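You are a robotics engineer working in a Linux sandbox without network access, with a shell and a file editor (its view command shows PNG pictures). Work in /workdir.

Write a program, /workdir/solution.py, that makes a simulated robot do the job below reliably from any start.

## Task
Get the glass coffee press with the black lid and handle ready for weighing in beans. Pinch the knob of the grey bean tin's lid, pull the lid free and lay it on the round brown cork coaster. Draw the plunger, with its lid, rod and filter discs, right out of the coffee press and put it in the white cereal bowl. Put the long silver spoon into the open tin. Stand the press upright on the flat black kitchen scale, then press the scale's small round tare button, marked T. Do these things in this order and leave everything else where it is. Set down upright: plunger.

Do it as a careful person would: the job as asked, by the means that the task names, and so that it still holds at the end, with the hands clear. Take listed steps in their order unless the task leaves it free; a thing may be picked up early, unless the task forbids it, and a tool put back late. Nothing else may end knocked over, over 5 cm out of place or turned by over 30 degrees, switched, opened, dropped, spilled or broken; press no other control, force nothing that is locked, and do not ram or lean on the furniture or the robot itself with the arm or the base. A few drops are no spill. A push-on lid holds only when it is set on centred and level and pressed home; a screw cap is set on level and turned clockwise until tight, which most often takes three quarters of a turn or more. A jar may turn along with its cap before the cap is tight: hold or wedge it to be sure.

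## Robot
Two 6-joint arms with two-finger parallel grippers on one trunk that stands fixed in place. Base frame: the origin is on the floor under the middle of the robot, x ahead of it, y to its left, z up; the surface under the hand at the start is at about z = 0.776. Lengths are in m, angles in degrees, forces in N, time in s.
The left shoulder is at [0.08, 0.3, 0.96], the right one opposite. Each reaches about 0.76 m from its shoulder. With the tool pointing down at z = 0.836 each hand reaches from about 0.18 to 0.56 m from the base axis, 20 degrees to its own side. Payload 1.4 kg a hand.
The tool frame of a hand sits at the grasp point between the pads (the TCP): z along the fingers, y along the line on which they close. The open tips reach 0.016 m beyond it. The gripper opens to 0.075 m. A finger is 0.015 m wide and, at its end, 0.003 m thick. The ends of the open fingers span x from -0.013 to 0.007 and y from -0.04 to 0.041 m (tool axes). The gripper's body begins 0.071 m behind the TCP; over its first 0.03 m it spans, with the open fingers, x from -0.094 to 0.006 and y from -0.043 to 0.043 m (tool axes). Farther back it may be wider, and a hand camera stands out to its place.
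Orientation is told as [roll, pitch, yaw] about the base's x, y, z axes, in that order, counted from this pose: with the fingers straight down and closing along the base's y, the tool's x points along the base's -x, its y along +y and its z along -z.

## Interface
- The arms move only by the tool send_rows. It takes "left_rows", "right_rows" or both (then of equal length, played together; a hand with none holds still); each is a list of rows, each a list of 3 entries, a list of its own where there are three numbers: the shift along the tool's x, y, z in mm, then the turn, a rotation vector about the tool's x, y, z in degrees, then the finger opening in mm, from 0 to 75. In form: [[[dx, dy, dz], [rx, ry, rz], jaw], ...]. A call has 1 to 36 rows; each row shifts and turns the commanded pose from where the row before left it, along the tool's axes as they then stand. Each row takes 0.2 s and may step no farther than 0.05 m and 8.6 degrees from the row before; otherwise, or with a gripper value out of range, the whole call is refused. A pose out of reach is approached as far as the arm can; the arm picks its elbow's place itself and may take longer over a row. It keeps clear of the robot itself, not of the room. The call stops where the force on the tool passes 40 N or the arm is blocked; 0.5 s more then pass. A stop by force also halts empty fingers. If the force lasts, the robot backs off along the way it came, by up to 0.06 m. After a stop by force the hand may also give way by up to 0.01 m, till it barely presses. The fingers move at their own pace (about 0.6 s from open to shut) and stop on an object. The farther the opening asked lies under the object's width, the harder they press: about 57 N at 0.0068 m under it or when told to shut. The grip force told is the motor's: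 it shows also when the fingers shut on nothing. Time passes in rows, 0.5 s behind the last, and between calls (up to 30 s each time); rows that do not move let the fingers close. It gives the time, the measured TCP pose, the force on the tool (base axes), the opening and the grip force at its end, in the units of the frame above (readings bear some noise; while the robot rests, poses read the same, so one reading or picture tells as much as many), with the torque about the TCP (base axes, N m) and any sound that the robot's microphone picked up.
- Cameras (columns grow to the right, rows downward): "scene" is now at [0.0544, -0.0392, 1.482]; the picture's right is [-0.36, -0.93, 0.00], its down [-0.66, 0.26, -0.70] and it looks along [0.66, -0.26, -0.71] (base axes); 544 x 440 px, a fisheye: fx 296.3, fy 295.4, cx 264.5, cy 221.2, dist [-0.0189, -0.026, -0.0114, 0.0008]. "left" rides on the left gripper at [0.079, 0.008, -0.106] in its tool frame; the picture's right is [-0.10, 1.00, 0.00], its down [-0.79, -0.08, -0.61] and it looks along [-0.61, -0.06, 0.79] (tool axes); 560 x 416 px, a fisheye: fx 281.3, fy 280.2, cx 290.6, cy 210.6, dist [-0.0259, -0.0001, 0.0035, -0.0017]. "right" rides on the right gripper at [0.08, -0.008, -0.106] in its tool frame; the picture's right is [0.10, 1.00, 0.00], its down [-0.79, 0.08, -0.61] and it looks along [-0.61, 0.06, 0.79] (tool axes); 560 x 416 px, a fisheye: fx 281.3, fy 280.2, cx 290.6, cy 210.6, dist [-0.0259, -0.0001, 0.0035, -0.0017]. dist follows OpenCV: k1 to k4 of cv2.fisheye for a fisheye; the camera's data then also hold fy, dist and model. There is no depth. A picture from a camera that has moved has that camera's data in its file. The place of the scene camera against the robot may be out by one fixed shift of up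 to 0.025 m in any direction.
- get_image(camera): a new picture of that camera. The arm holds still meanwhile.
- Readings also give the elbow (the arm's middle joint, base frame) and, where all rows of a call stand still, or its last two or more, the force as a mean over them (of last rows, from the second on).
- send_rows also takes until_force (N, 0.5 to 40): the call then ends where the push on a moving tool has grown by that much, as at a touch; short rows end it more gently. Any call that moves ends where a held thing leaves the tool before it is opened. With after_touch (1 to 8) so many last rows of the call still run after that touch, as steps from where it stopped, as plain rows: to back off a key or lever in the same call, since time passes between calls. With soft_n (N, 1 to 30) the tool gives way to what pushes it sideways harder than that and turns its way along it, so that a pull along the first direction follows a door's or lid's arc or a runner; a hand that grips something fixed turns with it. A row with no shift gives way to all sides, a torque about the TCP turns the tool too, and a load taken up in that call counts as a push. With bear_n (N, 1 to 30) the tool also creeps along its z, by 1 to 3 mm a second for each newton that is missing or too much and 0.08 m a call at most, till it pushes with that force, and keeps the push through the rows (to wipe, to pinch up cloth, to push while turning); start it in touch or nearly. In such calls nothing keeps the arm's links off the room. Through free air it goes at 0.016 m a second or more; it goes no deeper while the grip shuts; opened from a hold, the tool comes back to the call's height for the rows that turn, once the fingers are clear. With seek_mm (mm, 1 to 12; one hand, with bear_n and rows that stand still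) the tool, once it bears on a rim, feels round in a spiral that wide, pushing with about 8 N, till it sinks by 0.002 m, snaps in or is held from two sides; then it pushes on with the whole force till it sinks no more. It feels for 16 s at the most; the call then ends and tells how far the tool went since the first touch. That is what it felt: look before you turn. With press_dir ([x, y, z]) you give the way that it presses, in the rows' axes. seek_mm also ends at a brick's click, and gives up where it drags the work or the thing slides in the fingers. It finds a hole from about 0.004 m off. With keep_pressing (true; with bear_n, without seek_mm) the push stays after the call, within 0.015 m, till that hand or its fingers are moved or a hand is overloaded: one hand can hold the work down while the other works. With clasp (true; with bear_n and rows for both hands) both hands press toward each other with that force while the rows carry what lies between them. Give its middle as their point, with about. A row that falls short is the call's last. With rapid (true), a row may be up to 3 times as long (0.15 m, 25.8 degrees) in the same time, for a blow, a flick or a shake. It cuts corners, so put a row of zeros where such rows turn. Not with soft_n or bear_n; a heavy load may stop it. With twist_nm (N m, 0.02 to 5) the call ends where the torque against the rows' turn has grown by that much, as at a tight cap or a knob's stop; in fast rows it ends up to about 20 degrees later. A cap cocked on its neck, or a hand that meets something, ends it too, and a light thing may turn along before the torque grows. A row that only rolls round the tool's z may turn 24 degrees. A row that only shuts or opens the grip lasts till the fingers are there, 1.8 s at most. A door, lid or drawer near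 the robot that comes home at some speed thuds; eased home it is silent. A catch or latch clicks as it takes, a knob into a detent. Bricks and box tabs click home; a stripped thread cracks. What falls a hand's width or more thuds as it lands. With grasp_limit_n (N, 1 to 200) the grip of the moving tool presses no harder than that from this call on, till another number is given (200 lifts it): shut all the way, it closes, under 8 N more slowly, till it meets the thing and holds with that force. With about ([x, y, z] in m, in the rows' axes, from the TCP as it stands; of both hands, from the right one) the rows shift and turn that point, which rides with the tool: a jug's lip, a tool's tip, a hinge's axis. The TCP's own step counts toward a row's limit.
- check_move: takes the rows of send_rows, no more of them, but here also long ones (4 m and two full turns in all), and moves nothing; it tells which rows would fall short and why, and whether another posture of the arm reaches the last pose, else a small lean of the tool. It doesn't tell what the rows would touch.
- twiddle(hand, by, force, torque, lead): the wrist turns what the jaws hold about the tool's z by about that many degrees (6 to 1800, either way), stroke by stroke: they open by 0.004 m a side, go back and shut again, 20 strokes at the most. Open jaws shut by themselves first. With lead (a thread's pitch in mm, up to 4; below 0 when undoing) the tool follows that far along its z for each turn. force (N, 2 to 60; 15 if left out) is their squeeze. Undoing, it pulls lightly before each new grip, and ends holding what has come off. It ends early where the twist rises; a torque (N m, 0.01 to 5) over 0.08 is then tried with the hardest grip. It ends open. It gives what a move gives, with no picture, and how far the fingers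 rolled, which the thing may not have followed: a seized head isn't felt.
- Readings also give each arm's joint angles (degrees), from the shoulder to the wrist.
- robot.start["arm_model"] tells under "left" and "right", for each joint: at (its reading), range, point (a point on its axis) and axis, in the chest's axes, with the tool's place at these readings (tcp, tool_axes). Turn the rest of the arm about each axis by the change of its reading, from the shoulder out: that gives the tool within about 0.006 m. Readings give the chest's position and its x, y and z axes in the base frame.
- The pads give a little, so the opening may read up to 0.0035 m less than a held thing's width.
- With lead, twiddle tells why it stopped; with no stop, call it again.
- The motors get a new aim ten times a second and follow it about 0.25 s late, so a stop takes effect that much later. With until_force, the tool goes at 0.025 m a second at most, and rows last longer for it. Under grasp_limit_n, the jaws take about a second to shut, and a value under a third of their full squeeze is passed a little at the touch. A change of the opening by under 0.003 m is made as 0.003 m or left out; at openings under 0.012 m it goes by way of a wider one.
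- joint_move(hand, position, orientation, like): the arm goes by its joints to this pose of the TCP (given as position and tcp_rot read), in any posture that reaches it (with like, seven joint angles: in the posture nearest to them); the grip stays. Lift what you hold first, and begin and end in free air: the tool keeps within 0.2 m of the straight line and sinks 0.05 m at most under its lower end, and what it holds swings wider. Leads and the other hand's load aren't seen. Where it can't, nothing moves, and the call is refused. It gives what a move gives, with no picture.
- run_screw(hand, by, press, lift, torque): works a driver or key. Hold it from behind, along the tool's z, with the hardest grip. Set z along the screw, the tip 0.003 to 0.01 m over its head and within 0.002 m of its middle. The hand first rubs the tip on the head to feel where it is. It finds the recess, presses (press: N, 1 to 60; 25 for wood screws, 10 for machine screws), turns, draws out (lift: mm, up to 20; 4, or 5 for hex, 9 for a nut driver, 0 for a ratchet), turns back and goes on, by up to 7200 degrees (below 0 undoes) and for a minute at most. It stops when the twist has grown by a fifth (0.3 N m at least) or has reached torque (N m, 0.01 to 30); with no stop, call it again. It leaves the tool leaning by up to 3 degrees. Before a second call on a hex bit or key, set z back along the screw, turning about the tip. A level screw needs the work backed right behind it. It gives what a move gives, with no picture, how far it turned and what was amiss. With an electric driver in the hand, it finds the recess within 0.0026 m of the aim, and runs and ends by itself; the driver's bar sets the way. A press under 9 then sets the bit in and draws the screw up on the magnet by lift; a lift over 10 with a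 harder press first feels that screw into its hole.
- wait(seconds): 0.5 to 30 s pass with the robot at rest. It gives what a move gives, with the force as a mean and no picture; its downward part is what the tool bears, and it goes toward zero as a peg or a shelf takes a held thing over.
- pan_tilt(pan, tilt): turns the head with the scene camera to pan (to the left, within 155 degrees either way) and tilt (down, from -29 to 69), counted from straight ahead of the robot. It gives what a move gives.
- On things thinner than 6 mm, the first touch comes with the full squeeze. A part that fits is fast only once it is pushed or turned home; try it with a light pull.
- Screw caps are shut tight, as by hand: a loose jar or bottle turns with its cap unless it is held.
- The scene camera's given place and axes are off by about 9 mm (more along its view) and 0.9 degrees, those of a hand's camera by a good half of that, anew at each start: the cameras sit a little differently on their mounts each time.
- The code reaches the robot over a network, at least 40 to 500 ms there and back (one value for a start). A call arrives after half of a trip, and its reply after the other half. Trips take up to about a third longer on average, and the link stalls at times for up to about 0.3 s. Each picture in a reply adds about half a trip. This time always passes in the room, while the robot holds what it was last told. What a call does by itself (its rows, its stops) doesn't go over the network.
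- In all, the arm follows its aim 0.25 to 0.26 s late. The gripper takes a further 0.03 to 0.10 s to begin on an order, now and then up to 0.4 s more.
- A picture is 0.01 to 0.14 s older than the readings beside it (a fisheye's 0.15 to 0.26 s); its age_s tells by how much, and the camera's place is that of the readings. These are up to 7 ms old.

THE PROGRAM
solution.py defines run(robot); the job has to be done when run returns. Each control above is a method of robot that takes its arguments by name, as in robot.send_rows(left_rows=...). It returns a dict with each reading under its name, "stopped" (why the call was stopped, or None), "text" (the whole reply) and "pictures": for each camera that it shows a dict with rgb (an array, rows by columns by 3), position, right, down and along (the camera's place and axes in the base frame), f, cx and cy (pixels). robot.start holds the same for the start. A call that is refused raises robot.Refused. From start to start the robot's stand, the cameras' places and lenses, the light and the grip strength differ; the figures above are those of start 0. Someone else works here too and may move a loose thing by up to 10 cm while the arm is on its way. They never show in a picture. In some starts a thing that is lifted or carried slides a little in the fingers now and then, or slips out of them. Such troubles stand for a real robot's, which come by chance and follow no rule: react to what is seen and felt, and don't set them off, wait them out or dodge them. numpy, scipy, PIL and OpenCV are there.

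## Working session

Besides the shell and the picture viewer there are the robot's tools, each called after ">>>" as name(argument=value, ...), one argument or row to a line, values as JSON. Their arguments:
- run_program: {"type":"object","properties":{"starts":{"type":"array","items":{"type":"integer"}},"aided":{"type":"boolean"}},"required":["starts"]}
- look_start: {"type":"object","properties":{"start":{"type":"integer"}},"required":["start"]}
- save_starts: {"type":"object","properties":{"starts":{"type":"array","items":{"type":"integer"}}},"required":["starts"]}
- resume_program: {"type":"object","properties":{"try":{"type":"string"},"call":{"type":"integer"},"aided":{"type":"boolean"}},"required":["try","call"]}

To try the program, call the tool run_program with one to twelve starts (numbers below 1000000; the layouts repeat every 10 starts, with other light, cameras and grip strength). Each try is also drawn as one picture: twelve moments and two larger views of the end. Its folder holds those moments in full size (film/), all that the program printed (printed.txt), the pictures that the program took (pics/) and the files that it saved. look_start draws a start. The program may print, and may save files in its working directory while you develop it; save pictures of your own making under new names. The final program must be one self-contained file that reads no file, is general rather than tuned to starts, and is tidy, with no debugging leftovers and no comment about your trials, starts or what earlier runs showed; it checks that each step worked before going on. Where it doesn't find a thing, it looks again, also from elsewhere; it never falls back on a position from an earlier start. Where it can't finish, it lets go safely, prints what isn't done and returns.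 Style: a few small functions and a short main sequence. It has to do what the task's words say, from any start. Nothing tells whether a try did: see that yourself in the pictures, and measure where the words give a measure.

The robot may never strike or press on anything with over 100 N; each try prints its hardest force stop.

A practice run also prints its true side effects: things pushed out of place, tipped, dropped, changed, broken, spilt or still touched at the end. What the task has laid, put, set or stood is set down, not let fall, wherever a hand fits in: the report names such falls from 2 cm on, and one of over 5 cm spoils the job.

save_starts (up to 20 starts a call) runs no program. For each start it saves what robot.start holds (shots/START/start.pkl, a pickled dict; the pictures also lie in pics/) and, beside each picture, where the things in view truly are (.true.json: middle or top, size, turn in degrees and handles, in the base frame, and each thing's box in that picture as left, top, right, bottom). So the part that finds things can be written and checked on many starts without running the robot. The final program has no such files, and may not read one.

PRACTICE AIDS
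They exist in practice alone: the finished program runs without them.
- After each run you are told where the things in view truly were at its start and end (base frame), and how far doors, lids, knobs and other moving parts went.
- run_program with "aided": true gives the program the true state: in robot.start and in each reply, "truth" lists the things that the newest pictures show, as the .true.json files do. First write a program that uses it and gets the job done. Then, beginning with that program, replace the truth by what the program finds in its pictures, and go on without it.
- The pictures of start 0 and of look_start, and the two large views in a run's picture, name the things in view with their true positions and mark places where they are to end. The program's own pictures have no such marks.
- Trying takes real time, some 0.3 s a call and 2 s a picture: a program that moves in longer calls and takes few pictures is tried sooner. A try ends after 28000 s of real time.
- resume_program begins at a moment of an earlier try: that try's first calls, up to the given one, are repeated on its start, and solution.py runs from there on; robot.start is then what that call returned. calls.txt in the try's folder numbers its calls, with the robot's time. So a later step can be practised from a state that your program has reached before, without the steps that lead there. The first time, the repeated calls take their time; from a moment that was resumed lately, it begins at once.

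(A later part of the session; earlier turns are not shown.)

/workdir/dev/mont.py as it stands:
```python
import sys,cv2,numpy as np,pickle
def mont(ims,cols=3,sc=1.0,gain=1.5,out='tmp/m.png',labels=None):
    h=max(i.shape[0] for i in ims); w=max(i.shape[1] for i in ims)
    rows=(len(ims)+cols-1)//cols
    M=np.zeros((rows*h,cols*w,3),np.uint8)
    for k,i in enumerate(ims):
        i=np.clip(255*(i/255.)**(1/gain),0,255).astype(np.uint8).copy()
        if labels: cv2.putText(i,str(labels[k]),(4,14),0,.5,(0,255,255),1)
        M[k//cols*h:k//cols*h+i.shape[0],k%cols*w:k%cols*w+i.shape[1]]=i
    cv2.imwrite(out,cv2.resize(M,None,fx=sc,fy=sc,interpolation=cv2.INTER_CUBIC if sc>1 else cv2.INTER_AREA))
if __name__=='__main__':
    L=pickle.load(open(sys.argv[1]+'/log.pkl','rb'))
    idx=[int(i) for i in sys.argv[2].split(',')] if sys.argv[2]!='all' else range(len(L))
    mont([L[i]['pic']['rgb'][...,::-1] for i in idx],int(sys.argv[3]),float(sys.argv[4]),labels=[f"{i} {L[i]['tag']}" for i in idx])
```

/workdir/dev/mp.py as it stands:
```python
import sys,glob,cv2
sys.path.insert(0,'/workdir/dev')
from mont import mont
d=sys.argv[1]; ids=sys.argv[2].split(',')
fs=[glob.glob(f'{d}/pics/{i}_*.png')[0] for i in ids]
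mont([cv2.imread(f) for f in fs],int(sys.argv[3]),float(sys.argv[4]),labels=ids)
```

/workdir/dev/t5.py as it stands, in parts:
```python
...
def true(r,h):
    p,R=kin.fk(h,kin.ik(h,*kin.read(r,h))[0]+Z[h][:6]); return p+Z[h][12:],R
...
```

View /workdir/tmp/m.png

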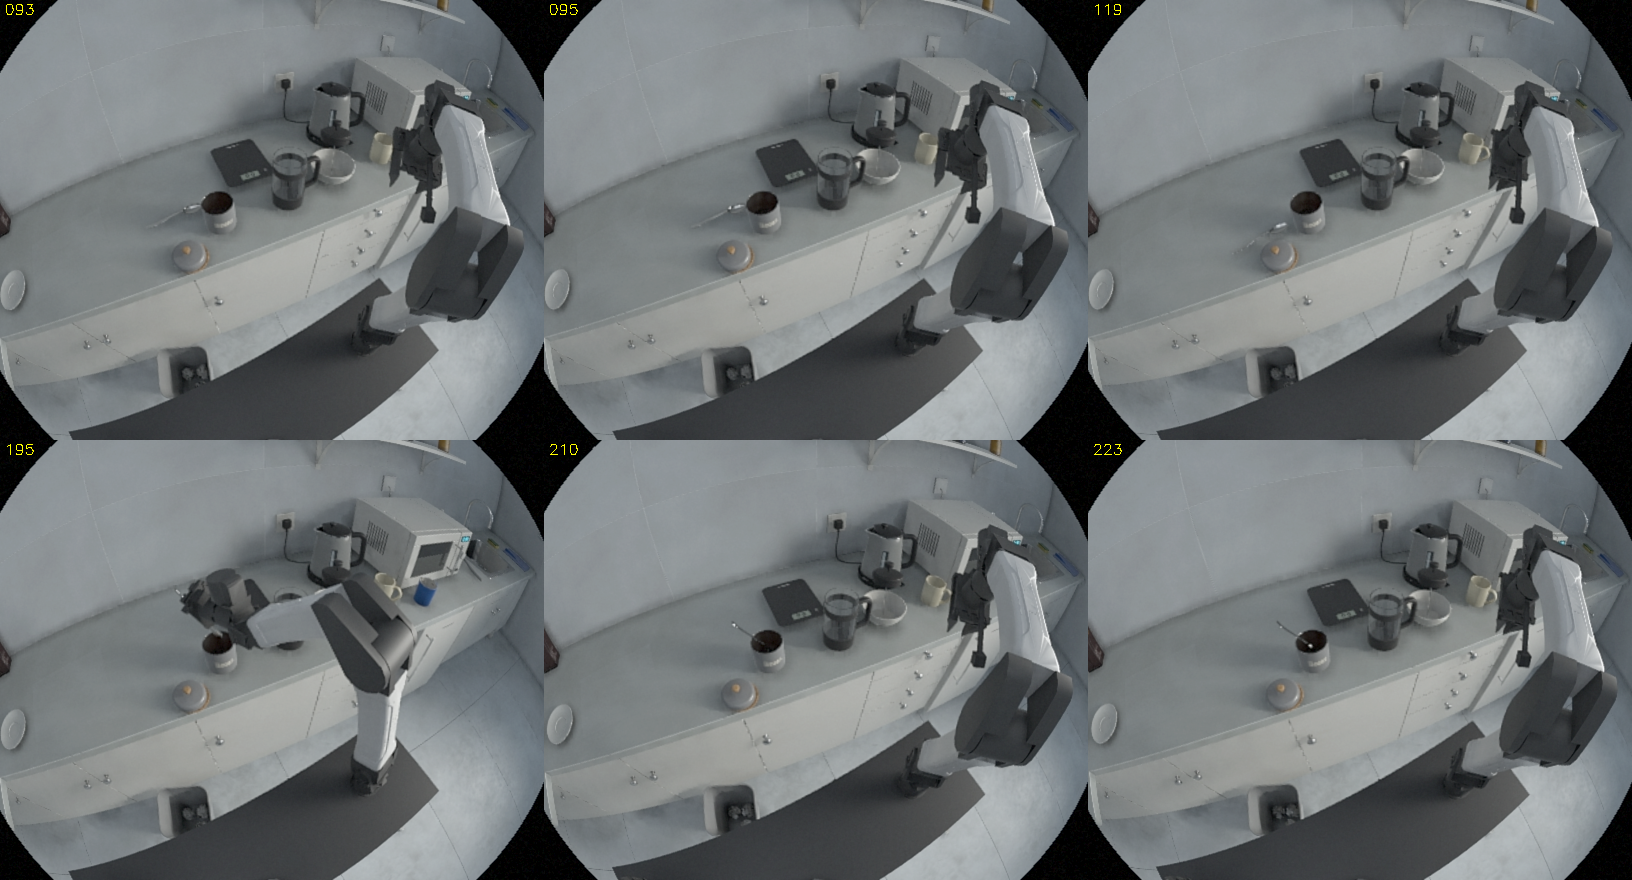

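```bash
cd /workdir && python3 - <<'E'
import cv2,sys,glob,numpy as np
sys.path.insert(0,'dev')
from mont import mont
d='runs/053_start409'
ids=['093','095','119','195','210','223','253','283']
ims=[]
for i in ids:
    im=cv2.imread(glob.glob(f'{d}/pics/{i}_*.png')[0])[100:200,290:390]
    im=np.clip((im/255.)**0.6*300,0,255).astype(np.uint8)
    ims.append(cv2.resize(im,None,fx=4,fy=4,interpolation=cv2.INTER_CUBIC))
mont(ims,4,1.0,labels=ids)
E
python3 - <<'E'
import json
T=json.load(open('/workdir/shots/409/pics/000_scene.true.json'))
print(T if isinstance(T,dict) and len(str(T))<1500 else [(t.get('name'),t.get('centre'),t.get('yaw')) for t in (T if isinstance(T,list) else T.get('things',[]))])
E
```

```text
[('bean tin', [0.569, -0.204, 0.828], -97.0), ('plunger', [0.543, -0.422, 0.906], -97.0), ('cereal bowl', [0.551, -0.605, 0.817], -97.0), ('spoon', [0.664, -0.084, 0.792], -97.0), ('coffee press', [0.54, -0.449, 0.869], -97.0), ('kitchen scale pan', None, -97.0), ('lid', [0.569, -0.204, 0.881], -97.0), ('coaster', [0.499, -0.075, 0.786], -97.0), ('clear plastic bag', [0.731, 0.31, 0.784], None), ('kitchen scale', [0.77, -0.379, 0.792], -97.0), ('saucer', [0.695, 0.582, 0.793], -17.0)]
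```

View /workdir/tmp/m.png

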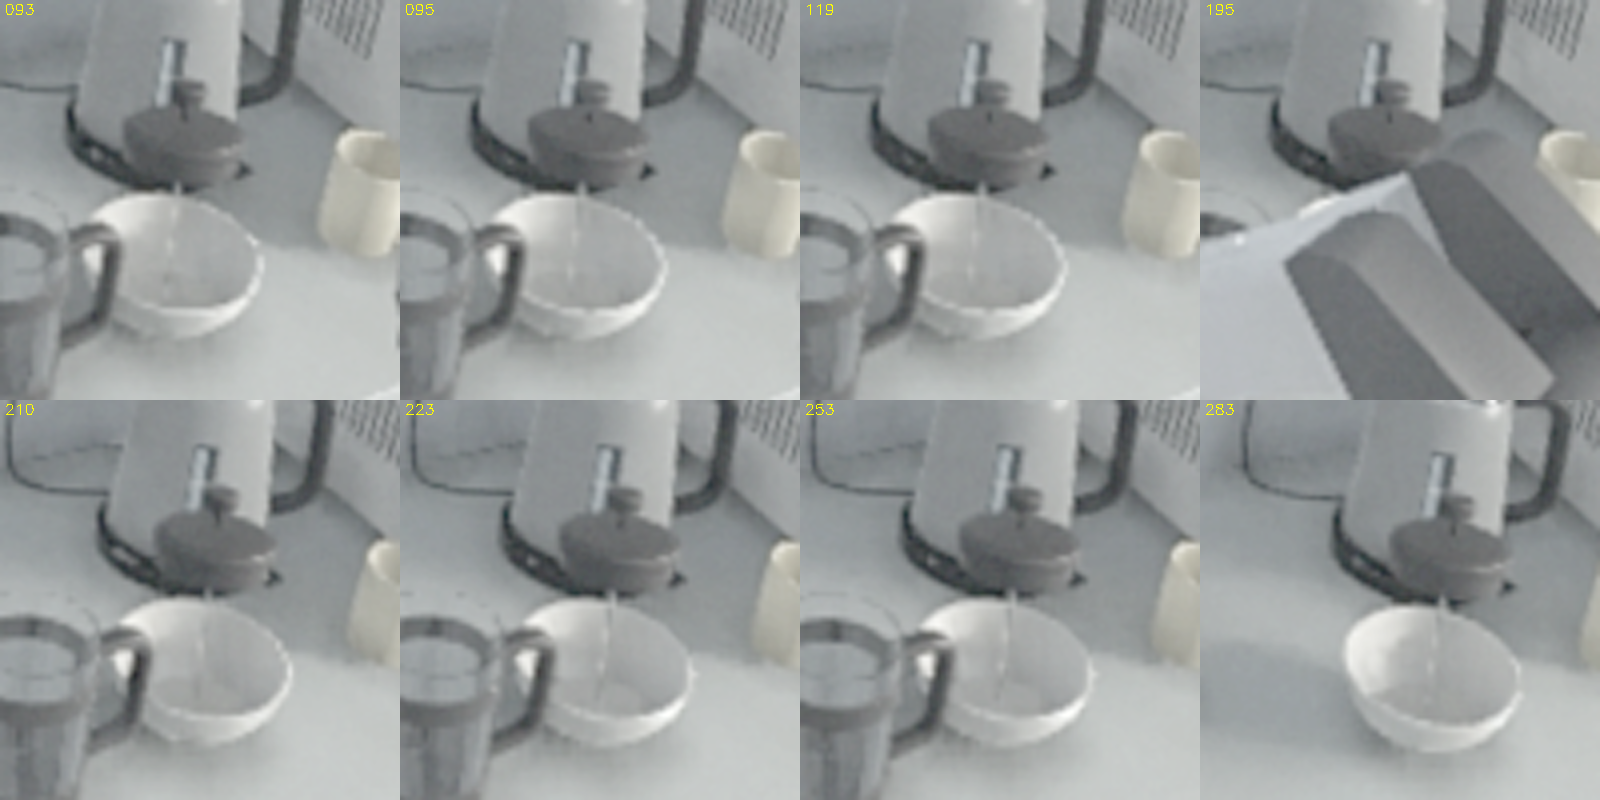

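```bash
cd /workdir && cat > solution.py <<'E'
def run(robot):
    r = robot.get_image(camera="scene")
    for t in r.get("truth", []):
        if t["name"] in ("plunger", "cereal bowl"):
            print({k: v for k, v in t.items() if k not in ("box", "handles")})
E
grep -n "pan_tilt" runs/053_start409/calls.txt; tail -3 runs/053_start409/calls.txt
```

```text
7:7 12.8 s pan_tilt
37:37 78.9 s pan_tilt
39:39 80.7 s pan_tilt
73:73 146.0 s pan_tilt
75:75 147.8 s pan_tilt
95:95 198.3 s pan_tilt
175:175 397.8 s pan_tilt
187:187 428.4 s pan_tilt
215:215 477.1 s pan_tilt
244:244 529.0 s pan_tilt
246:246 530.9 s pan_tilt
259 551.1 s get_image
260 554.9 s send_rows
261 556.3 s joint_move
```

>>> resume_program(
  try="053_start409",
  call=73,
  aided=true,
)

```text
start 409: the program ran to its end; ended at 147 s after 1 calls; force stops 0; side effects: none; picture: runs/055_start409/film.png
truly, at the start (base frame, m): bean tin middle [0.569, -0.204, 0.828], turned -97.0 degrees; plunger middle [0.543, -0.422, 0.906], turned -97.0 degrees; cereal bowl middle [0.551, -0.605, 0.817], turned -97.0 degrees; spoon middle [0.664, -0.084, 0.792], turned -97.0 degrees; coffee press middle [0.54, -0.449, 0.869], turned -97.0 degrees; kitchen scale pan top [0.788, -0.381, 0.801], turned -97.0 degrees; lid middle [0.569, -0.204, 0.881], turned -97.0 degrees; coaster middle [0.499, -0.075, 0.786], turned -97.0 degrees; clear plastic bag middle [0.731, 0.31, 0.784], its own corners [[0.602, 0.469, 0.785], [0.603, 0.145, 0.784], [0.861, 0.145, 0.786], [0.86, 0.47, 0.785]], 100% lying open; kitchen scale middle [0.77, -0.379, 0.792], turned -97.0 degrees; saucer middle [0.695, 0.582, 0.793], turned -17.0 degrees
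truly, at the end (base frame, m): bean tin middle [0.569, -0.204, 0.828], turned -97.0 degrees; plunger middle [0.56, -0.609, 0.898], turned -108.0 degrees; cereal bowl middle [0.551, -0.605, 0.817], turned -97.0 degrees; spoon middle [0.664, -0.084, 0.792], turned -97.0 degrees; coffee press middle [0.54, -0.449, 0.869], turned -97.0 degrees; kitchen scale pan top [0.788, -0.381, 0.801], turned -97.0 degrees
truly, parts that move: kettle switch turns from 0 (shut) to 14 (open) degrees: 0 at the start, 0 to 0 on the way, 0 at the end; kettle lid turns from 0 (shut) to 82 (open) degrees: -0 at the start, -0 to -0 on the way, -0 at the end; top cutlery unit drawer slides from 0 (shut) to 437 (open) mm: 0 at the start, 0 to 0 on the way, 0 at the end
{'name': 'plunger', 'centre': [0.56, -0.609, 0.898], 'size': [0.098, 0.098, 0.202], 'yaw': -108.0, 'tilt': 12, 'foot_top_z': [0.788, 1.009]}
{'name': 'cereal bowl', 'centre': [0.551, -0.605, 0.817], 'size': [0.15, 0.148, 0.068], 'yaw': -97.0, 'tilt': 0, 'foot_top_z': [0.783, 0.851]}
```

>>> resume_program(
  try="053_start409",
  call=187,
  aided=true,
)

```text
start 409: the program ran to its end; ended at 429 s after 1 calls; force stops 0; side effects: none; picture: runs/056_start409/film.png
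truly, at the start (base frame, m): bean tin middle [0.569, -0.204, 0.828], turned -97.0 degrees; plunger middle [0.543, -0.422, 0.906], turned -97.0 degrees; cereal bowl middle [0.551, -0.605, 0.817], turned -97.0 degrees; spoon middle [0.664, -0.084, 0.792], turned -97.0 degrees; coffee press middle [0.54, -0.449, 0.869], turned -97.0 degrees; kitchen scale pan top [0.788, -0.381, 0.801], turned -97.0 degrees; lid middle [0.569, -0.204, 0.881], turned -97.0 degrees; coaster middle [0.499, -0.075, 0.786], turned -97.0 degrees; clear plastic bag middle [0.731, 0.31, 0.784], its own corners [[0.602, 0.469, 0.785], [0.603, 0.145, 0.784], [0.861, 0.145, 0.786], [0.86, 0.47, 0.785]], 100% lying open; kitchen scale middle [0.77, -0.379, 0.792], turned -97.0 degrees; saucer middle [0.695, 0.582, 0.793], turned -17.0 degrees
truly, at the end (base frame, m): bean tin middle [0.569, -0.203, 0.828], turned -95.0 degrees; plunger middle [0.56, -0.609, 0.898], turned -108.0 degrees; cereal bowl middle [0.551, -0.605, 0.817], turned -97.0 degrees; spoon middle [0.597, -0.183, 0.863], turned -130.0 degrees; coffee press middle [0.54, -0.449, 0.869], turned -97.0 degrees; kitchen scale pan top [0.788, -0.381, 0.801], turned -97.0 degrees
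truly, parts that move: kettle lid turns from 0 (shut) to 82 (open) degrees: -0 at the start, -0 to -0 on the way, -0 at the end; kettle switch turns from 0 (shut) to 14 (open) degrees: 0 at the start, 0 to 0 on the way, 0 at the end; dry goods cupboard door turns from 0 (shut) to 90 (open) degrees: 0 at the start, 0 to 0 on the way, 0 at the end
{'name': 'plunger', 'centre': [0.56, -0.609, 0.898], 'size': [0.098, 0.098, 0.202], 'yaw': -108.0, 'tilt': 12, 'foot_top_z': [0.788, 1.009]}
{'name': 'cereal bowl', 'centre': [0.551, -0.605, 0.817], 'size': [0.15, 0.148, 0.068], 'yaw': -97.0, 'tilt': 0, 'foot_top_z': [0.783, 0.851]}
```

```bash
cd /workdir && sed -n 40,76p runs/053_start409/calls.txt | tr '\n' ';'; python3 dev/mp.py runs/053_start409 057,067,070,080,088,071 3 1.0
```

```text
40 81.0 s get_image;41 82.8 s send_rows;42 84.2 s joint_move;43 86.7 s send_rows;44 86.9 s get_image;45 89.1 s send_rows;46 89.4 s get_image;47 92.3 s send_rows;48 95.9 s send_rows;49 97.5 s send_rows;50 98.7 s send_rows;51 105.7 s send_rows;52 107.2 s send_rows;53 107.5 s get_image;54 113.0 s send_rows;55 113.2 s get_image;56 113.7 s get_image;57 115.3 s send_rows;58 118.6 s send_rows;59 119.7 s send_rows;60 121.5 s send_rows;61 123.1 s send_rows;62 128.9 s send_rows;63 129.1 s get_image;64 131.0 s send_rows;65 132.1 s send_rows;66 133.7 s send_rows;67 135.2 s send_rows;68 137.0 s send_rows;69 139.8 s send_rows;70 140.0 s get_image;71 143.5 s send_rows;72 144.7 s joint_move;73 146.0 s pan_tilt;74 146.3 s get_image;75 147.8 s pan_tilt;76 148.1 s get_image;
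```

View /workdir/tmp/m.png

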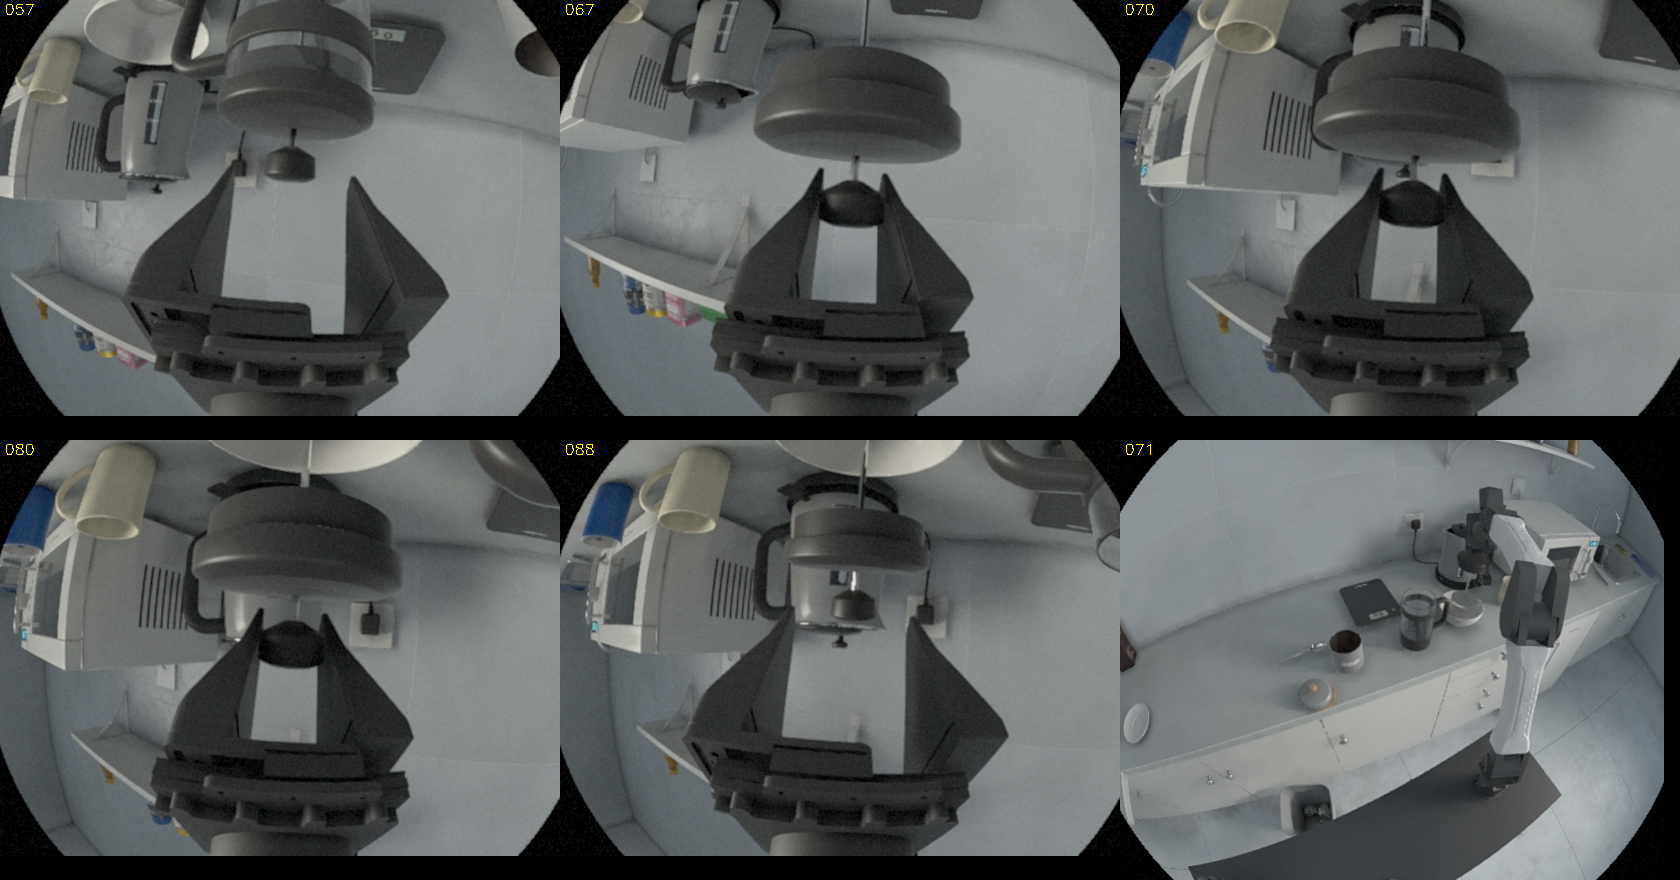

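>>> resume_program(
  try="053_start409",
  call=63,
  aided=true,
)

```text
start 409: the program ran to its end; ended at 130 s after 1 calls; force stops 0; side effects: coffee press lid is still touched; picture: runs/057_start409/film.png
truly, at the start (base frame, m): bean tin middle [0.569, -0.204, 0.828], turned -97.0 degrees; plunger middle [0.543, -0.422, 0.906], turned -97.0 degrees; cereal bowl middle [0.551, -0.605, 0.817], turned -97.0 degrees; spoon middle [0.664, -0.084, 0.792], turned -97.0 degrees; coffee press middle [0.54, -0.449, 0.869], turned -97.0 degrees; kitchen scale pan top [0.788, -0.381, 0.801], turned -97.0 degrees; lid middle [0.569, -0.204, 0.881], turned -97.0 degrees; coaster middle [0.499, -0.075, 0.786], turned -97.0 degrees; clear plastic bag middle [0.731, 0.31, 0.784], its own corners [[0.602, 0.469, 0.785], [0.603, 0.145, 0.784], [0.861, 0.145, 0.786], [0.86, 0.47, 0.785]], 100% lying open; kitchen scale middle [0.77, -0.379, 0.792], turned -97.0 degrees; saucer middle [0.695, 0.582, 0.793], turned -17.0 degrees
truly, at the end (base frame, m): bean tin middle [0.569, -0.204, 0.828], turned -97.0 degrees; plunger middle [0.553, -0.606, 0.9], turned -110.0 degrees; cereal bowl middle [0.551, -0.605, 0.817], turned -97.0 degrees; spoon middle [0.664, -0.084, 0.792], turned -97.0 degrees; coffee press middle [0.54, -0.449, 0.869], turned -97.0 degrees; kitchen scale pan top [0.788, -0.381, 0.801], turned -97.0 degrees; kitchen scale tare button middle [0.678, -0.424, 0.802], slid to -0.0 (shut 0.0, open 0.002); kettle switch middle [0.639, -0.769, 0.821], turned to 0.0 degrees (shut 0.0, open 14.0); kettle lid middle [0.749, -0.766, 0.998], turned to -0.0 degrees (shut 0.0, open 82.0); kettle middle [0.736, -0.791, 0.897],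 turned -117.0 degrees; mug middle [0.521, -0.853, 0.83], turned -157.0 degrees; kettle base middle [0.75, -0.763, 0.794], turned -117.0 degrees; top cutlery unit drawer middle [0.602, -0.755, 0.664], slid to 0.0 (shut 0.0, open 0.437); kitchen scale middle [0.77, -0.379, 0.792], turned -97.0 degrees; kettle base plug middle [0.953, -0.683, 0.953], turned -97.0 degrees; kettle base cord middle [0.911, -0.702, 0.822]
truly, parts that move: kettle switch turns from 0 (shut) to 14 (open) degrees: 0 at the start, 0 to 0 on the way, 0 at the end; kettle lid turns from 0 (shut) to 82 (open) degrees: -0 at the start, -0 to -0 on the way, -0 at the end; top cutlery unit drawer slides from 0 (shut) to 437 (open) mm: 0 at the start, 0 to 0 on the way, 0 at the end; kitchen scale tare button slides from 0 (shut) to 2 (open) mm: -0 at the start, -0 to -0 on the way, -0 at the end
{'name': 'plunger', 'centre': [0.553, -0.606, 0.9], 'size': [0.098, 0.098, 0.202], 'yaw': -110.0, 'tilt': 3, 'foot_top_z': [0.795, 1.004]}
{'name': 'cereal bowl', 'centre': [0.551, -0.605, 0.817], 'size': [0.15, 0.148, 0.068], 'yaw': -97.0, 'tilt': 0, 'foot_top_z': [0.783, 0.851]}
```

>>> resume_program(
  try="053_start409",
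  call=65,
  aided=true,
)

```text
start 409: the program ran to its end; ended at 133 s after 1 calls; force stops 0; side effects: coffee press lid is still touched; picture: runs/058_start409/film.png
truly, at the start (base frame, m): bean tin middle [0.569, -0.204, 0.828], turned -97.0 degrees; plunger middle [0.543, -0.422, 0.906], turned -97.0 degrees; cereal bowl middle [0.551, -0.605, 0.817], turned -97.0 degrees; spoon middle [0.664, -0.084, 0.792], turned -97.0 degrees; coffee press middle [0.54, -0.449, 0.869], turned -97.0 degrees; kitchen scale pan top [0.788, -0.381, 0.801], turned -97.0 degrees; lid middle [0.569, -0.204, 0.881], turned -97.0 degrees; coaster middle [0.499, -0.075, 0.786], turned -97.0 degrees; clear plastic bag middle [0.731, 0.31, 0.784], its own corners [[0.602, 0.469, 0.785], [0.603, 0.145, 0.784], [0.861, 0.145, 0.786], [0.86, 0.47, 0.785]], 100% lying open; kitchen scale middle [0.77, -0.379, 0.792], turned -97.0 degrees; saucer middle [0.695, 0.582, 0.793], turned -17.0 degrees
truly, at the end (base frame, m): bean tin middle [0.569, -0.204, 0.828], turned -97.0 degrees; plunger middle [0.553, -0.606, 0.899], turned -110.0 degrees; cereal bowl middle [0.551, -0.605, 0.817], turned -97.0 degrees; spoon middle [0.664, -0.084, 0.792], turned -97.0 degrees; coffee press middle [0.54, -0.449, 0.869], turned -97.0 degrees; kitchen scale pan top [0.788, -0.381, 0.801], turned -97.0 degrees; kitchen scale tare button middle [0.678, -0.424, 0.802], slid to -0.0 (shut 0.0, open 0.002); kettle switch middle [0.639, -0.769, 0.821], turned to 0.0 degrees (shut 0.0, open 14.0); kettle lid middle [0.749, -0.766, 0.998], turned to -0.0 degrees (shut 0.0, open 82.0); kettle middle [0.736, -0.791, 0.897], turned -117.0 degrees; mug middle [0.521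, -0.853, 0.83], turned -157.0 degrees; kettle base middle [0.75, -0.763, 0.794], turned -117.0 degrees; top cutlery unit drawer middle [0.602, -0.755, 0.664], slid to 0.0 (shut 0.0, open 0.437); kitchen scale middle [0.77, -0.379, 0.792], turned -97.0 degrees; kettle base plug middle [0.953, -0.683, 0.953], turned -97.0 degrees; kettle base cord middle [0.911, -0.702, 0.822]
truly, parts that move: kitchen scale tare button slides from 0 (shut) to 2 (open) mm: -0 at the start, -0 to -0 on the way, -0 at the end; kettle switch turns from 0 (shut) to 14 (open) degrees: 0 at the start, 0 to 0 on the way, 0 at the end; kettle lid turns from 0 (shut) to 82 (open) degrees: -0 at the start, -0 to -0 on the way, -0 at the end; top cutlery unit drawer slides from 0 (shut) to 437 (open) mm: 0 at the start, 0 to 0 on the way, 0 at the end
{'name': 'plunger', 'centre': [0.553, -0.606, 0.899], 'size': [0.098, 0.098, 0.202], 'yaw': -110.0, 'tilt': 3, 'foot_top_z': [0.795, 1.004]}
{'name': 'cereal bowl', 'centre': [0.551, -0.605, 0.817], 'size': [0.15, 0.148, 0.068], 'yaw': -97.0, 'tilt': 0, 'foot_top_z': [0.783, 0.851]}
```

>>> resume_program(
  try="053_start409",
  call=67,
  aided=true,
)

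```text
start 409: the program ran to its end; ended at 136 s after 1 calls; force stops 0; side effects: none; picture: runs/059_start409/film.png
truly, at the start (base frame, m): bean tin middle [0.569, -0.204, 0.828], turned -97.0 degrees; plunger middle [0.543, -0.422, 0.906], turned -97.0 degrees; cereal bowl middle [0.551, -0.605, 0.817], turned -97.0 degrees; spoon middle [0.664, -0.084, 0.792], turned -97.0 degrees; coffee press middle [0.54, -0.449, 0.869], turned -97.0 degrees; kitchen scale pan top [0.788, -0.381, 0.801], turned -97.0 degrees; lid middle [0.569, -0.204, 0.881], turned -97.0 degrees; coaster middle [0.499, -0.075, 0.786], turned -97.0 degrees; clear plastic bag middle [0.731, 0.31, 0.784], its own corners [[0.602, 0.469, 0.785], [0.603, 0.145, 0.784], [0.861, 0.145, 0.786], [0.86, 0.47, 0.785]], 100% lying open; kitchen scale middle [0.77, -0.379, 0.792], turned -97.0 degrees; saucer middle [0.695, 0.582, 0.793], turned -17.0 degrees
truly, at the end (base frame, m): bean tin middle [0.569, -0.204, 0.828], turned -97.0 degrees; plunger middle [0.56, -0.612, 0.898], turned -110.0 degrees; cereal bowl middle [0.551, -0.605, 0.817], turned -97.0 degrees; spoon middle [0.664, -0.084, 0.792], turned -97.0 degrees; coffee press middle [0.54, -0.449, 0.869], turned -97.0 degrees; kitchen scale pan top [0.788, -0.381, 0.801], turned -97.0 degrees; kitchen scale tare button middle [0.678, -0.424, 0.802], slid to -0.0 (shut 0.0, open 0.002); kettle switch middle [0.639, -0.769, 0.821], turned to 0.0 degrees (shut 0.0, open 14.0); kettle lid middle [0.749, -0.766, 0.998], turned to -0.0 degrees (shut 0.0, open 82.0); kettle middle [0.736, -0.791, 0.897], turned -117.0 degrees; mug middle [0.521, -0.853, 0.83], turned -157.0 degrees; kettle base middle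 [0.75, -0.763, 0.794], turned -117.0 degrees; top cutlery unit drawer middle [0.602, -0.755, 0.664], slid to 0.0 (shut 0.0, open 0.437); kitchen scale middle [0.77, -0.379, 0.792], turned -97.0 degrees; kettle base plug middle [0.953, -0.683, 0.953], turned -97.0 degrees; kettle base cord middle [0.911, -0.702, 0.822]
truly, parts that move: kitchen scale tare button slides from 0 (shut) to 2 (open) mm: -0 at the start, -0 to -0 on the way, -0 at the end; kettle switch turns from 0 (shut) to 14 (open) degrees: 0 at the start, 0 to 0 on the way, 0 at the end; kettle lid turns from 0 (shut) to 82 (open) degrees: -0 at the start, -0 to -0 on the way, -0 at the end; top cutlery unit drawer slides from 0 (shut) to 437 (open) mm: 0 at the start, 0 to 0 on the way, 0 at the end
{'name': 'plunger', 'centre': [0.56, -0.612, 0.898], 'size': [0.098, 0.098, 0.202], 'yaw': -110.0, 'tilt': 12, 'foot_top_z': [0.786, 1.01]}
{'name': 'cereal bowl', 'centre': [0.551, -0.605, 0.817], 'size': [0.15, 0.148, 0.068], 'yaw': -97.0, 'tilt': 0, 'foot_top_z': [0.783, 0.851]}
```

```bash
cd /workdir && cp tmp/solution_v2.py solution.py && cat dev/debug.py && ls dev && grep -n "plunger" runs/052_start1085/out.txt | cut -c1-220 | head -40
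```

```text
# ================= development layer (not part of the final program)
import sys, pickle, time, traceback
np.set_printoptions(suppress=True,linewidth=200)
_REPLAY=False; _LOG=[]; _TRUTH={}; _SC={}; _NP=[0]; _R=[None]
_TN=dict(tin='bean tin',coaster='coaster',bowl='cereal bowl',scale='kitchen scale',spoon='spoon',lid='lid',plunger='plunger',press='coffee press')
_TP=dict(tin=[0,0,.045],coaster=[0,0,.003],bowl=[0,0,.034],scale=[0,0,.009],spoon=[0,0,.008],lid=[0,0,-.017],plunger=[0,0,-.092],press=[.027,0,.0865])
def _err(w,n):
    t=_TRUTH.get(_TN[n])
    if not t or not w.known(n): return ''
    P=w.pose(n); e=np.round((apply(P,_TP[n])-t['centre'])*1000).astype(int)
    y=' y%d'%((np.degrees(np.arctan2(P[1,0],P[0,0]))-t['yaw']+180)%360-180) if n in TURNS else ''
    tl=' t%.0f/%d'%(tilt_of(P),t.get('tilt',0)) if tilt_of(P)>1.5 or t.get('tilt',0)>1 else ''
    return '(%d,%d,%d%s%s)'%(*e,y,tl)
class _Spy:
    def __init__(s,robot):
        s.r=robot; s.Refused=robot.Refused; s.start=robot.start; s.note('start',{},s.start)
    def note(s,c,a,r):
        for x in r.get('truth') or []: _TRUTH[x['name']]=x
        _LOG.append((c,a,r,dict(_TRUTH)))
        if c=='get_image': _NP[0]+=1
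        ex={k:v for k,v in r.items() if k=='heard' or 'reach' in k or (k=='stopped' and v)}
        if ex: print('    !!',len(_LOG)-1,ex)
    def __getattr__(s,c):
        def f(**a):
            r=getattr(s.r,c)(**a); s.note(c,a,r); return r
        return f
def _wrap(owner,name,after,before=None):
    old=owner[name] if isinstance(owner,dict) else getattr(owner,name)
    def f(*a,**k):
        if before: before(*a,**k)
        r=old(*a,**k); after(r,*a,**k); return r
    if isinstance(owner,dict): owner[name]=f
    else: setattr(owner,name,f)
def _fmt(w): return ' '.join(f'{k}:{a/max(b,1):.2f}/{b}'+(f'w{c:.2f}' if c<.45 else '')+(_err(w,k) if k in _TN else '') for k,(a,b,c) in _SC.items())
def _show(tag):
    def f(r,s,h,pose=None,*a,**k):
        w=s.world; R=s.readings; P=w.pose(h)
        e='err %s %.1f'%(np.round((P-pose)[:3,3]*1000).astype(int),gap(P,pose)[1]) if np.shape(pose)==(4,4) else pose
        print('    .',tag,len(_LOG)-1,h[0],R['time_s'],e,'lag',np.round(np.degrees(w.joints[h]-s.aim[h]),1),'Fz',R[h+'_force'][2],'w',R[h+'_width'],'q',np.round(np.degrees(w.joints[h])).astype(int))
    return f
_wrap(World,'fit',lambda r,*a:_SC.update(r[2]))
_wrap(Rig,'look',lambda r,s,c,*a:print('  look',_NP[0]-1,c,_fmt(s.world),'MISSING' if False in r[1].values() else ''),lambda *a:_SC.clear())
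for _n in ('move','settle','reach','bear','set_jaw'): _wrap(Rig,_n,_show(_n))
_wrap(Search,'everywhere',lambda r,s,*a:print('    search',[(round(float(x),2),np.round(p[:2,3],2).tolist()) for x,p in sorted(r,key=lambda x:-x[0])[:3]]))
_wrap(Search,'polish',lambda r,*a:_R.__setitem__(0,r))
_G=globals()
_wrap(_G,'locate',lambda r,w,v,n,*a:print('  locate',n,r,w.holder.get(n),_fmt(w),_err(w,n) if n=='spoon' else ''),lambda *a:_SC.clear())
_wrap(_G,'note_spoon',lambda r,w,s,p:print('  spoon',r,'%.2f'%s,_err(w,'spoon')))
_wrap(_G,"is_done",lambda r,w,v,c:print("DONE" if r else "  not yet",c.thing))
_wrap(_G,'plan',lambda r,w,c,f:print('GRIP',c.thing,r[0],'z',np.round(r[1][:3,2],2),'turn %.1f'%r[2],'cpu %.0f'%time.process_time()))
_wrap(_G,'let_go',lambda r,s,*a:print('  released',*[n+_err(s.world,n) for n in s.world.things]))
_run=run
def run(robot):
    out=sys.stdout
    if not _REPLAY: sys.stdout=open('out.txt','w',buffering=1)
    try: _run(_Spy(robot))
    except Exception: print(traceback.format_exc())
    finally:
        print('END cpu %.0f'%time.process_time()); sys.stdout=out
        if not _REPLAY: pickle.dump(_LOG,open('log.pkl','wb'))
import copy
_WORLDS=[]
_wrap(Rig,'look',lambda r,s,c,*a:_LOG[-1][1].__setitem__('world',copy.deepcopy(s.world.__dict__)))
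_wrap(_G,'bed_in',_show('bed_in'))

def _ti(s,*a): print('TROUBLE',*a); Exception.__init__(s,*a)
Trouble.__init__=_ti
_wrap(_G,'shows_zero',lambda r,*a:print('DONE tare' if r else 'TROUBLE not zero'))
def _route(r,s,a,b):
    path=[a,*r]; room=np.min([s.clearances(q) for x,y in zip(path,path[1:]) for q in np.linspace(x,y,12)],0); ends=np.minimum(s.clearances(a),s.clearances(b))
    k=np.argmax(np.exp(-room/.03)-np.exp(-ends/.03)); z=[links(s.hand,q)[-1][2,3] for q in path]
    if ends[k]-room[k]>.005 and room[k]<.07 or z[1]!=z[0] or z[2]!=z[3]: print('      route room %.0f/%.0f obst %d up %.2f %.2f cpu %.1f'%(room[k]*1000,ends[k]*1000,k,z[1]-z[0],z[2]-z[3],time.process_time()-_T0[0]))
_T0=[0]
_wrap(Space,'route',_route,lambda *a:_T0.__setitem__(0,time.process_time()))
_wrap(Rig,'steer',lambda r,s,h,m:print('    . steer',np.round(m[:3,3]*1000),s.readings[h+'_position'],s.readings[h+'_force']))
_wrap(_G,'best_stroke',lambda r,w,n,s:print('  stroke',n,round(r[0],2),r[1],np.round(r[2][0][:3,2],2),np.round(apply(r[2][0],FINGERTIP),3)))
_wrap(_G,'best_grip',lambda r,w,c,m:print('  grip cost',c.thing,round(r[0],2),r[1]))
_wrap(_G,'draw_near',lambda r,*a:print('GRIP sweep swept') if r else 0)
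S.json
aid_spoon.py
cam.py
debug.py
e1.py
e10.py
e11.py
e12.py
e2.py
e3.py
e4.py
e5.py
e6.py
e7.py
e8.py
e9.py
ed.py
force_back.py
force_far.py
ideal.py
kin.py
last.sh
lay.py
lay2.py
lib.py
lochits.py
mc.py
mkspoon.py
mkx.py
mont.py
mp.py
pics.py
rig0.py
slides.py
smoke.py
sum.sh
t0.py
t1.py
t10.py
t11.py
t12.py
t13.py
t14.py
t15.py
t16.py
t17.py
t18.py
t2.py
t20.py
t21.py
t22.py
t23.py
t24.py
t25.py
t26.py
t27.py
t28.py
t29.py
t3.py
t30.py
t31.py
t32.py
t33.py
t34.py
t35.py
t36.py
t4.py
t40.py
t41.py
t42.py
t43.py
t44.py
t45.py
t46.py
t47.py
t48.py
t49.py
t5.py
t6.py
t7.py
t8.py
t9.py
tr.py
tr2.py
tr3.py
u1.py
u10.py
u2.py
u3.py
u4.py
u5.py
u6.py
u7.py
u8.py
u9.py
v1.py
v10.py
v11.py
v2.py
v3.py
v4.py
v5.py
v6.py
v7.py
v8.py
v9.py
vis.py
x1.py
x2.py
5:  locate press True counter press:0.85/165(8,-19,-4 y0) plunger:0.98/43(7,-19,-4) 
18:  look 1 right right:0.90/110 lid:0.77/134(4,-4,-3) plunger:0.77/62(5,-7,-3) press:0.78/62(5,-6,-3 y0) scale:0.81/120(8,-5,-4 y0) tin:0.46/47(4,-4,-4) coaster:0.95/71(2,-3,-4) 
33:  look 5 scene lid:0.85/60(1,-3,-2) plunger:0.98/42(5,-7,-2) scale:0.89/47(8,-4,-3 y0) coaster:0.84/32(2,-3,-3) bowl:0.37/41w0.40(7,-11,-3) 
43:  released lid(-1,-4,-3) plunger(5,-7,-2) press(6,-7,-2 y0) scale(8,-4,-3 y0) tin(4,-4,-3) coaster(2,-3,-3) bowl(7,-11,-3)
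45:  look 7 scene lid:0.72/134(1,-4,-3) plunger:0.98/41(5,-7,-2) press:0.83/161(5,-7,-2 y0) scale:0.74/108(7,-5,-3 y0) tin:0.71/95(3,-4,-3) bowl:0.90/69(7,-12,-3) 
47:  look 8 scene lid:0.72/134(1,-3,-3) plunger:0.99/42(5,-8,-2) press:0.83/157(6,-7,-2 y0) scale:0.75/109(7,-5,-3 y0) tin:0.74/95(3,-4,-3) bowl:0.90/68(7,-12,-3) 
48:  not yet plunger
49:  grip cost plunger 0.27 right
50:GRIP plunger right z [ 0.    0.91 -0.42] turn 0.0 cpu 15
52:  look 9 right right:0.93/105 plunger:0.88/87(4,-6,-2) press:0.79/67(5,-6,-2 y0) scale:0.89/39(7,-5,-3 y0) tin:0.93/39(3,-3,-3) bowl:0.75/30(6,-10,-3) 
54:  look 10 right right:0.92/105 plunger:0.80/93(3,-5,-2) press:0.61/62(4,-5,-2 y0) scale:0.85/29(6,-5,-2 y0) tin:0.96/28(3,-3,-2) 
62:  look 11 right plunger:0.79/113(1,-4,-1) 
65:  look 12 right plunger:0.73/112(0,-6,0) 
66:  look 13 scene lid:0.71/134(1,-2,-2) plunger:0.98/38(0,-7,1) press:0.83/203(4,-6,-2 y0) scale:0.74/109(6,-4,-3 y0) tin:0.73/95(3,-3,-3) bowl:0.68/62(6,-9,-3) 
73:  look 14 right plunger:0.79/109(2,-6,0 t4/4) 
76:  look 15 right plunger:0.81/107(2,-6,-1 t3/2) 
79:  look 16 right plunger:0.84/109(2,-7,0) 
85:  released lid(1,-2,-2) plunger(6,-9,-3) press(4,-6,-2 y0) scale(6,-4,-3 y0) tin(3,-3,-3) coaster(2,-2,-3) bowl(6,-9,-3)
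86:  look 17 right right:0.89/106 plunger:0.88/130(3,-8,-2) 
87:  look 18 scene lid:0.71/133(1,-2,-2) plunger:0.88/101(4,-9,-1) press:0.84/203(4,-6,-1 y0) scale:0.76/108(6,-4,-2 y0) tin:0.72/95(2,-3,-2) bowl:0.91/47(5,-9,-2) 
88:DONE plunger
89:  look 19 scene lid:0.67/133(1,-2,-2) plunger:0.88/100(4,-9,-1) press:0.84/203(4,-6,-1 y0) scale:0.74/108(6,-4,-2 y0) tin:0.74/95(2,-3,-2) bowl:0.89/48(4,-9,-2) 
90:  look 20 right right:0.44/117 plunger:0.74/90(5,-7,-1) press:0.76/149(4,-5,-1 y0) scale:0.46/55w0.32(6,-3,-2 y0) tin:0.55/50(2,-2,-2) bowl:0.68/42(4,-7,-2) 
92:  look 21 right right:0.39/116w0.40 lid:0.84/117(1,-1,-2) plunger:0.47/20(5,-8,-1) press:0.81/101(4,-5,-1 y0) scale:0.81/113(6,-3,-2 y0) tin:0.65/95(2,-2,-2) 
124:  look 28 scene lid:0.68/134(0,-1,-3) plunger:0.87/100(4,-7,-2) press:0.83/203(3,-5,-3 y0) scale:0.74/108(5,-2,-3 y0) tin:0.78/50(1,-2,-3) bowl:0.91/47(4,-7,-3) 
134:  released lid(0,-1,-3) plunger(4,-7,-2) press(3,-5,-3 y0) scale(5,-2,-3 y0) tin(1,-2,-3) coaster(1,0,-3) bowl(4,-7,-3) spoon(13,-14,12 y-8 t59/48)
136:  look 30 scene lid:0.71/133(1,-1,-2) plunger:0.87/101(4,-8,-2) press:0.84/203(3,-6,-2 y0) scale:0.74/108(6,-3,-2 y0) tin:0.70/81(2,-2,-2) bowl:0.87/47(4,-8,-2) 
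137:  look 31 right right:0.43/116w0.44 plunger:0.74/93(4,-8,-1) press:0.78/146(4,-6,-2 y0) scale:0.46/58w0.33(6,-3,-2 y0) tin:0.58/49(2,-2,-2) bowl:0.77/42(4,-7,-2) 
139:  look 32 right right:0.51/116 lid:0.86/115(1,-1,-2) plunger:0.45/22(4,-8,-2) press:0.80/104(4,-6,-2 y0) scale:0.82/114(6,-3,-2 y0) tin:0.60/88(2,-2,-2) 
146:  look 35 scene lid:0.70/133(1,-1,-2) plunger:0.87/101(5,-8,-2) press:0.84/203(4,-6,-2 y0) scale:0.74/108(6,-3,-3 y0) tin:0.69/81(2,-3,-3) bowl:0.87/47(4,-7,-3) 
151:  look 36 right right:0.78/111 plunger:0.95/67(4,-8,-2) press:0.78/233(2,-7,-2 y0) tin:0.98/44(2,-3,-3) bowl:0.56/93(4,-7,-2) 
153:  look 37 right right:0.69/110 plunger:0.83/48(4,-8,-2) press:0.64/202(2,-7,-2 y0) bowl:0.44/80(4,-7,-2) 
161:  look 38 right plunger:0.88/83(5,-8,-2) press:0.54/140(2,-7,-3 y0 t2/2) scale:0.36/31w0.40(6,-3,-2 y0) bowl:0.64/43(4,-7,-2) 
165:  look 40 scene lid:0.70/133(1,-1,-2) plunger:0.90/72(4,-8,-2) press:0.79/80(2,-5,2 y0) scale:0.66/77(5,-3,-3 y0) tin:0.69/81(2,-3,-3) 
175:  released lid(1,-1,-2) plunger(4,-8,-2) press(0,-3,-2 y0) scale(5,-3,-3 y0) tin(2,-3,-3) coaster(1,-1,-3) bowl(4,-7,-2) spoon(13,-13,13 y-9 t59/49)
177:  look 42 scene lid:0.68/134(0,-1,-2) plunger:0.86/100(4,-8,-3) press:0.92/140(4,-3,-1 y0) scale:0.65/88(5,-3,-3 y0) tin:0.69/81(2,-3,-3) bowl:0.83/76(3,-7,-3) 
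179:  look 43 scene lid:0.68/134(0,-1,-2) plunger:0.86/100(4,-8,-3) press:0.94/141(5,-3,-1 y0) scale:0.67/90(5,-3,-3 y0) tin:0.68/81(2,-3,-3) bowl:0.81/76(3,-7,-3) 
182:  look 44 right plunger:0.84/50(4,-8,-3) press:0.80/119(3,-5,-1 y0) scale:0.63/102(4,-4,-3 y0) tin:0.86/37(2,-2,-3) bowl:0.62/43(4,-7,-3) 
```

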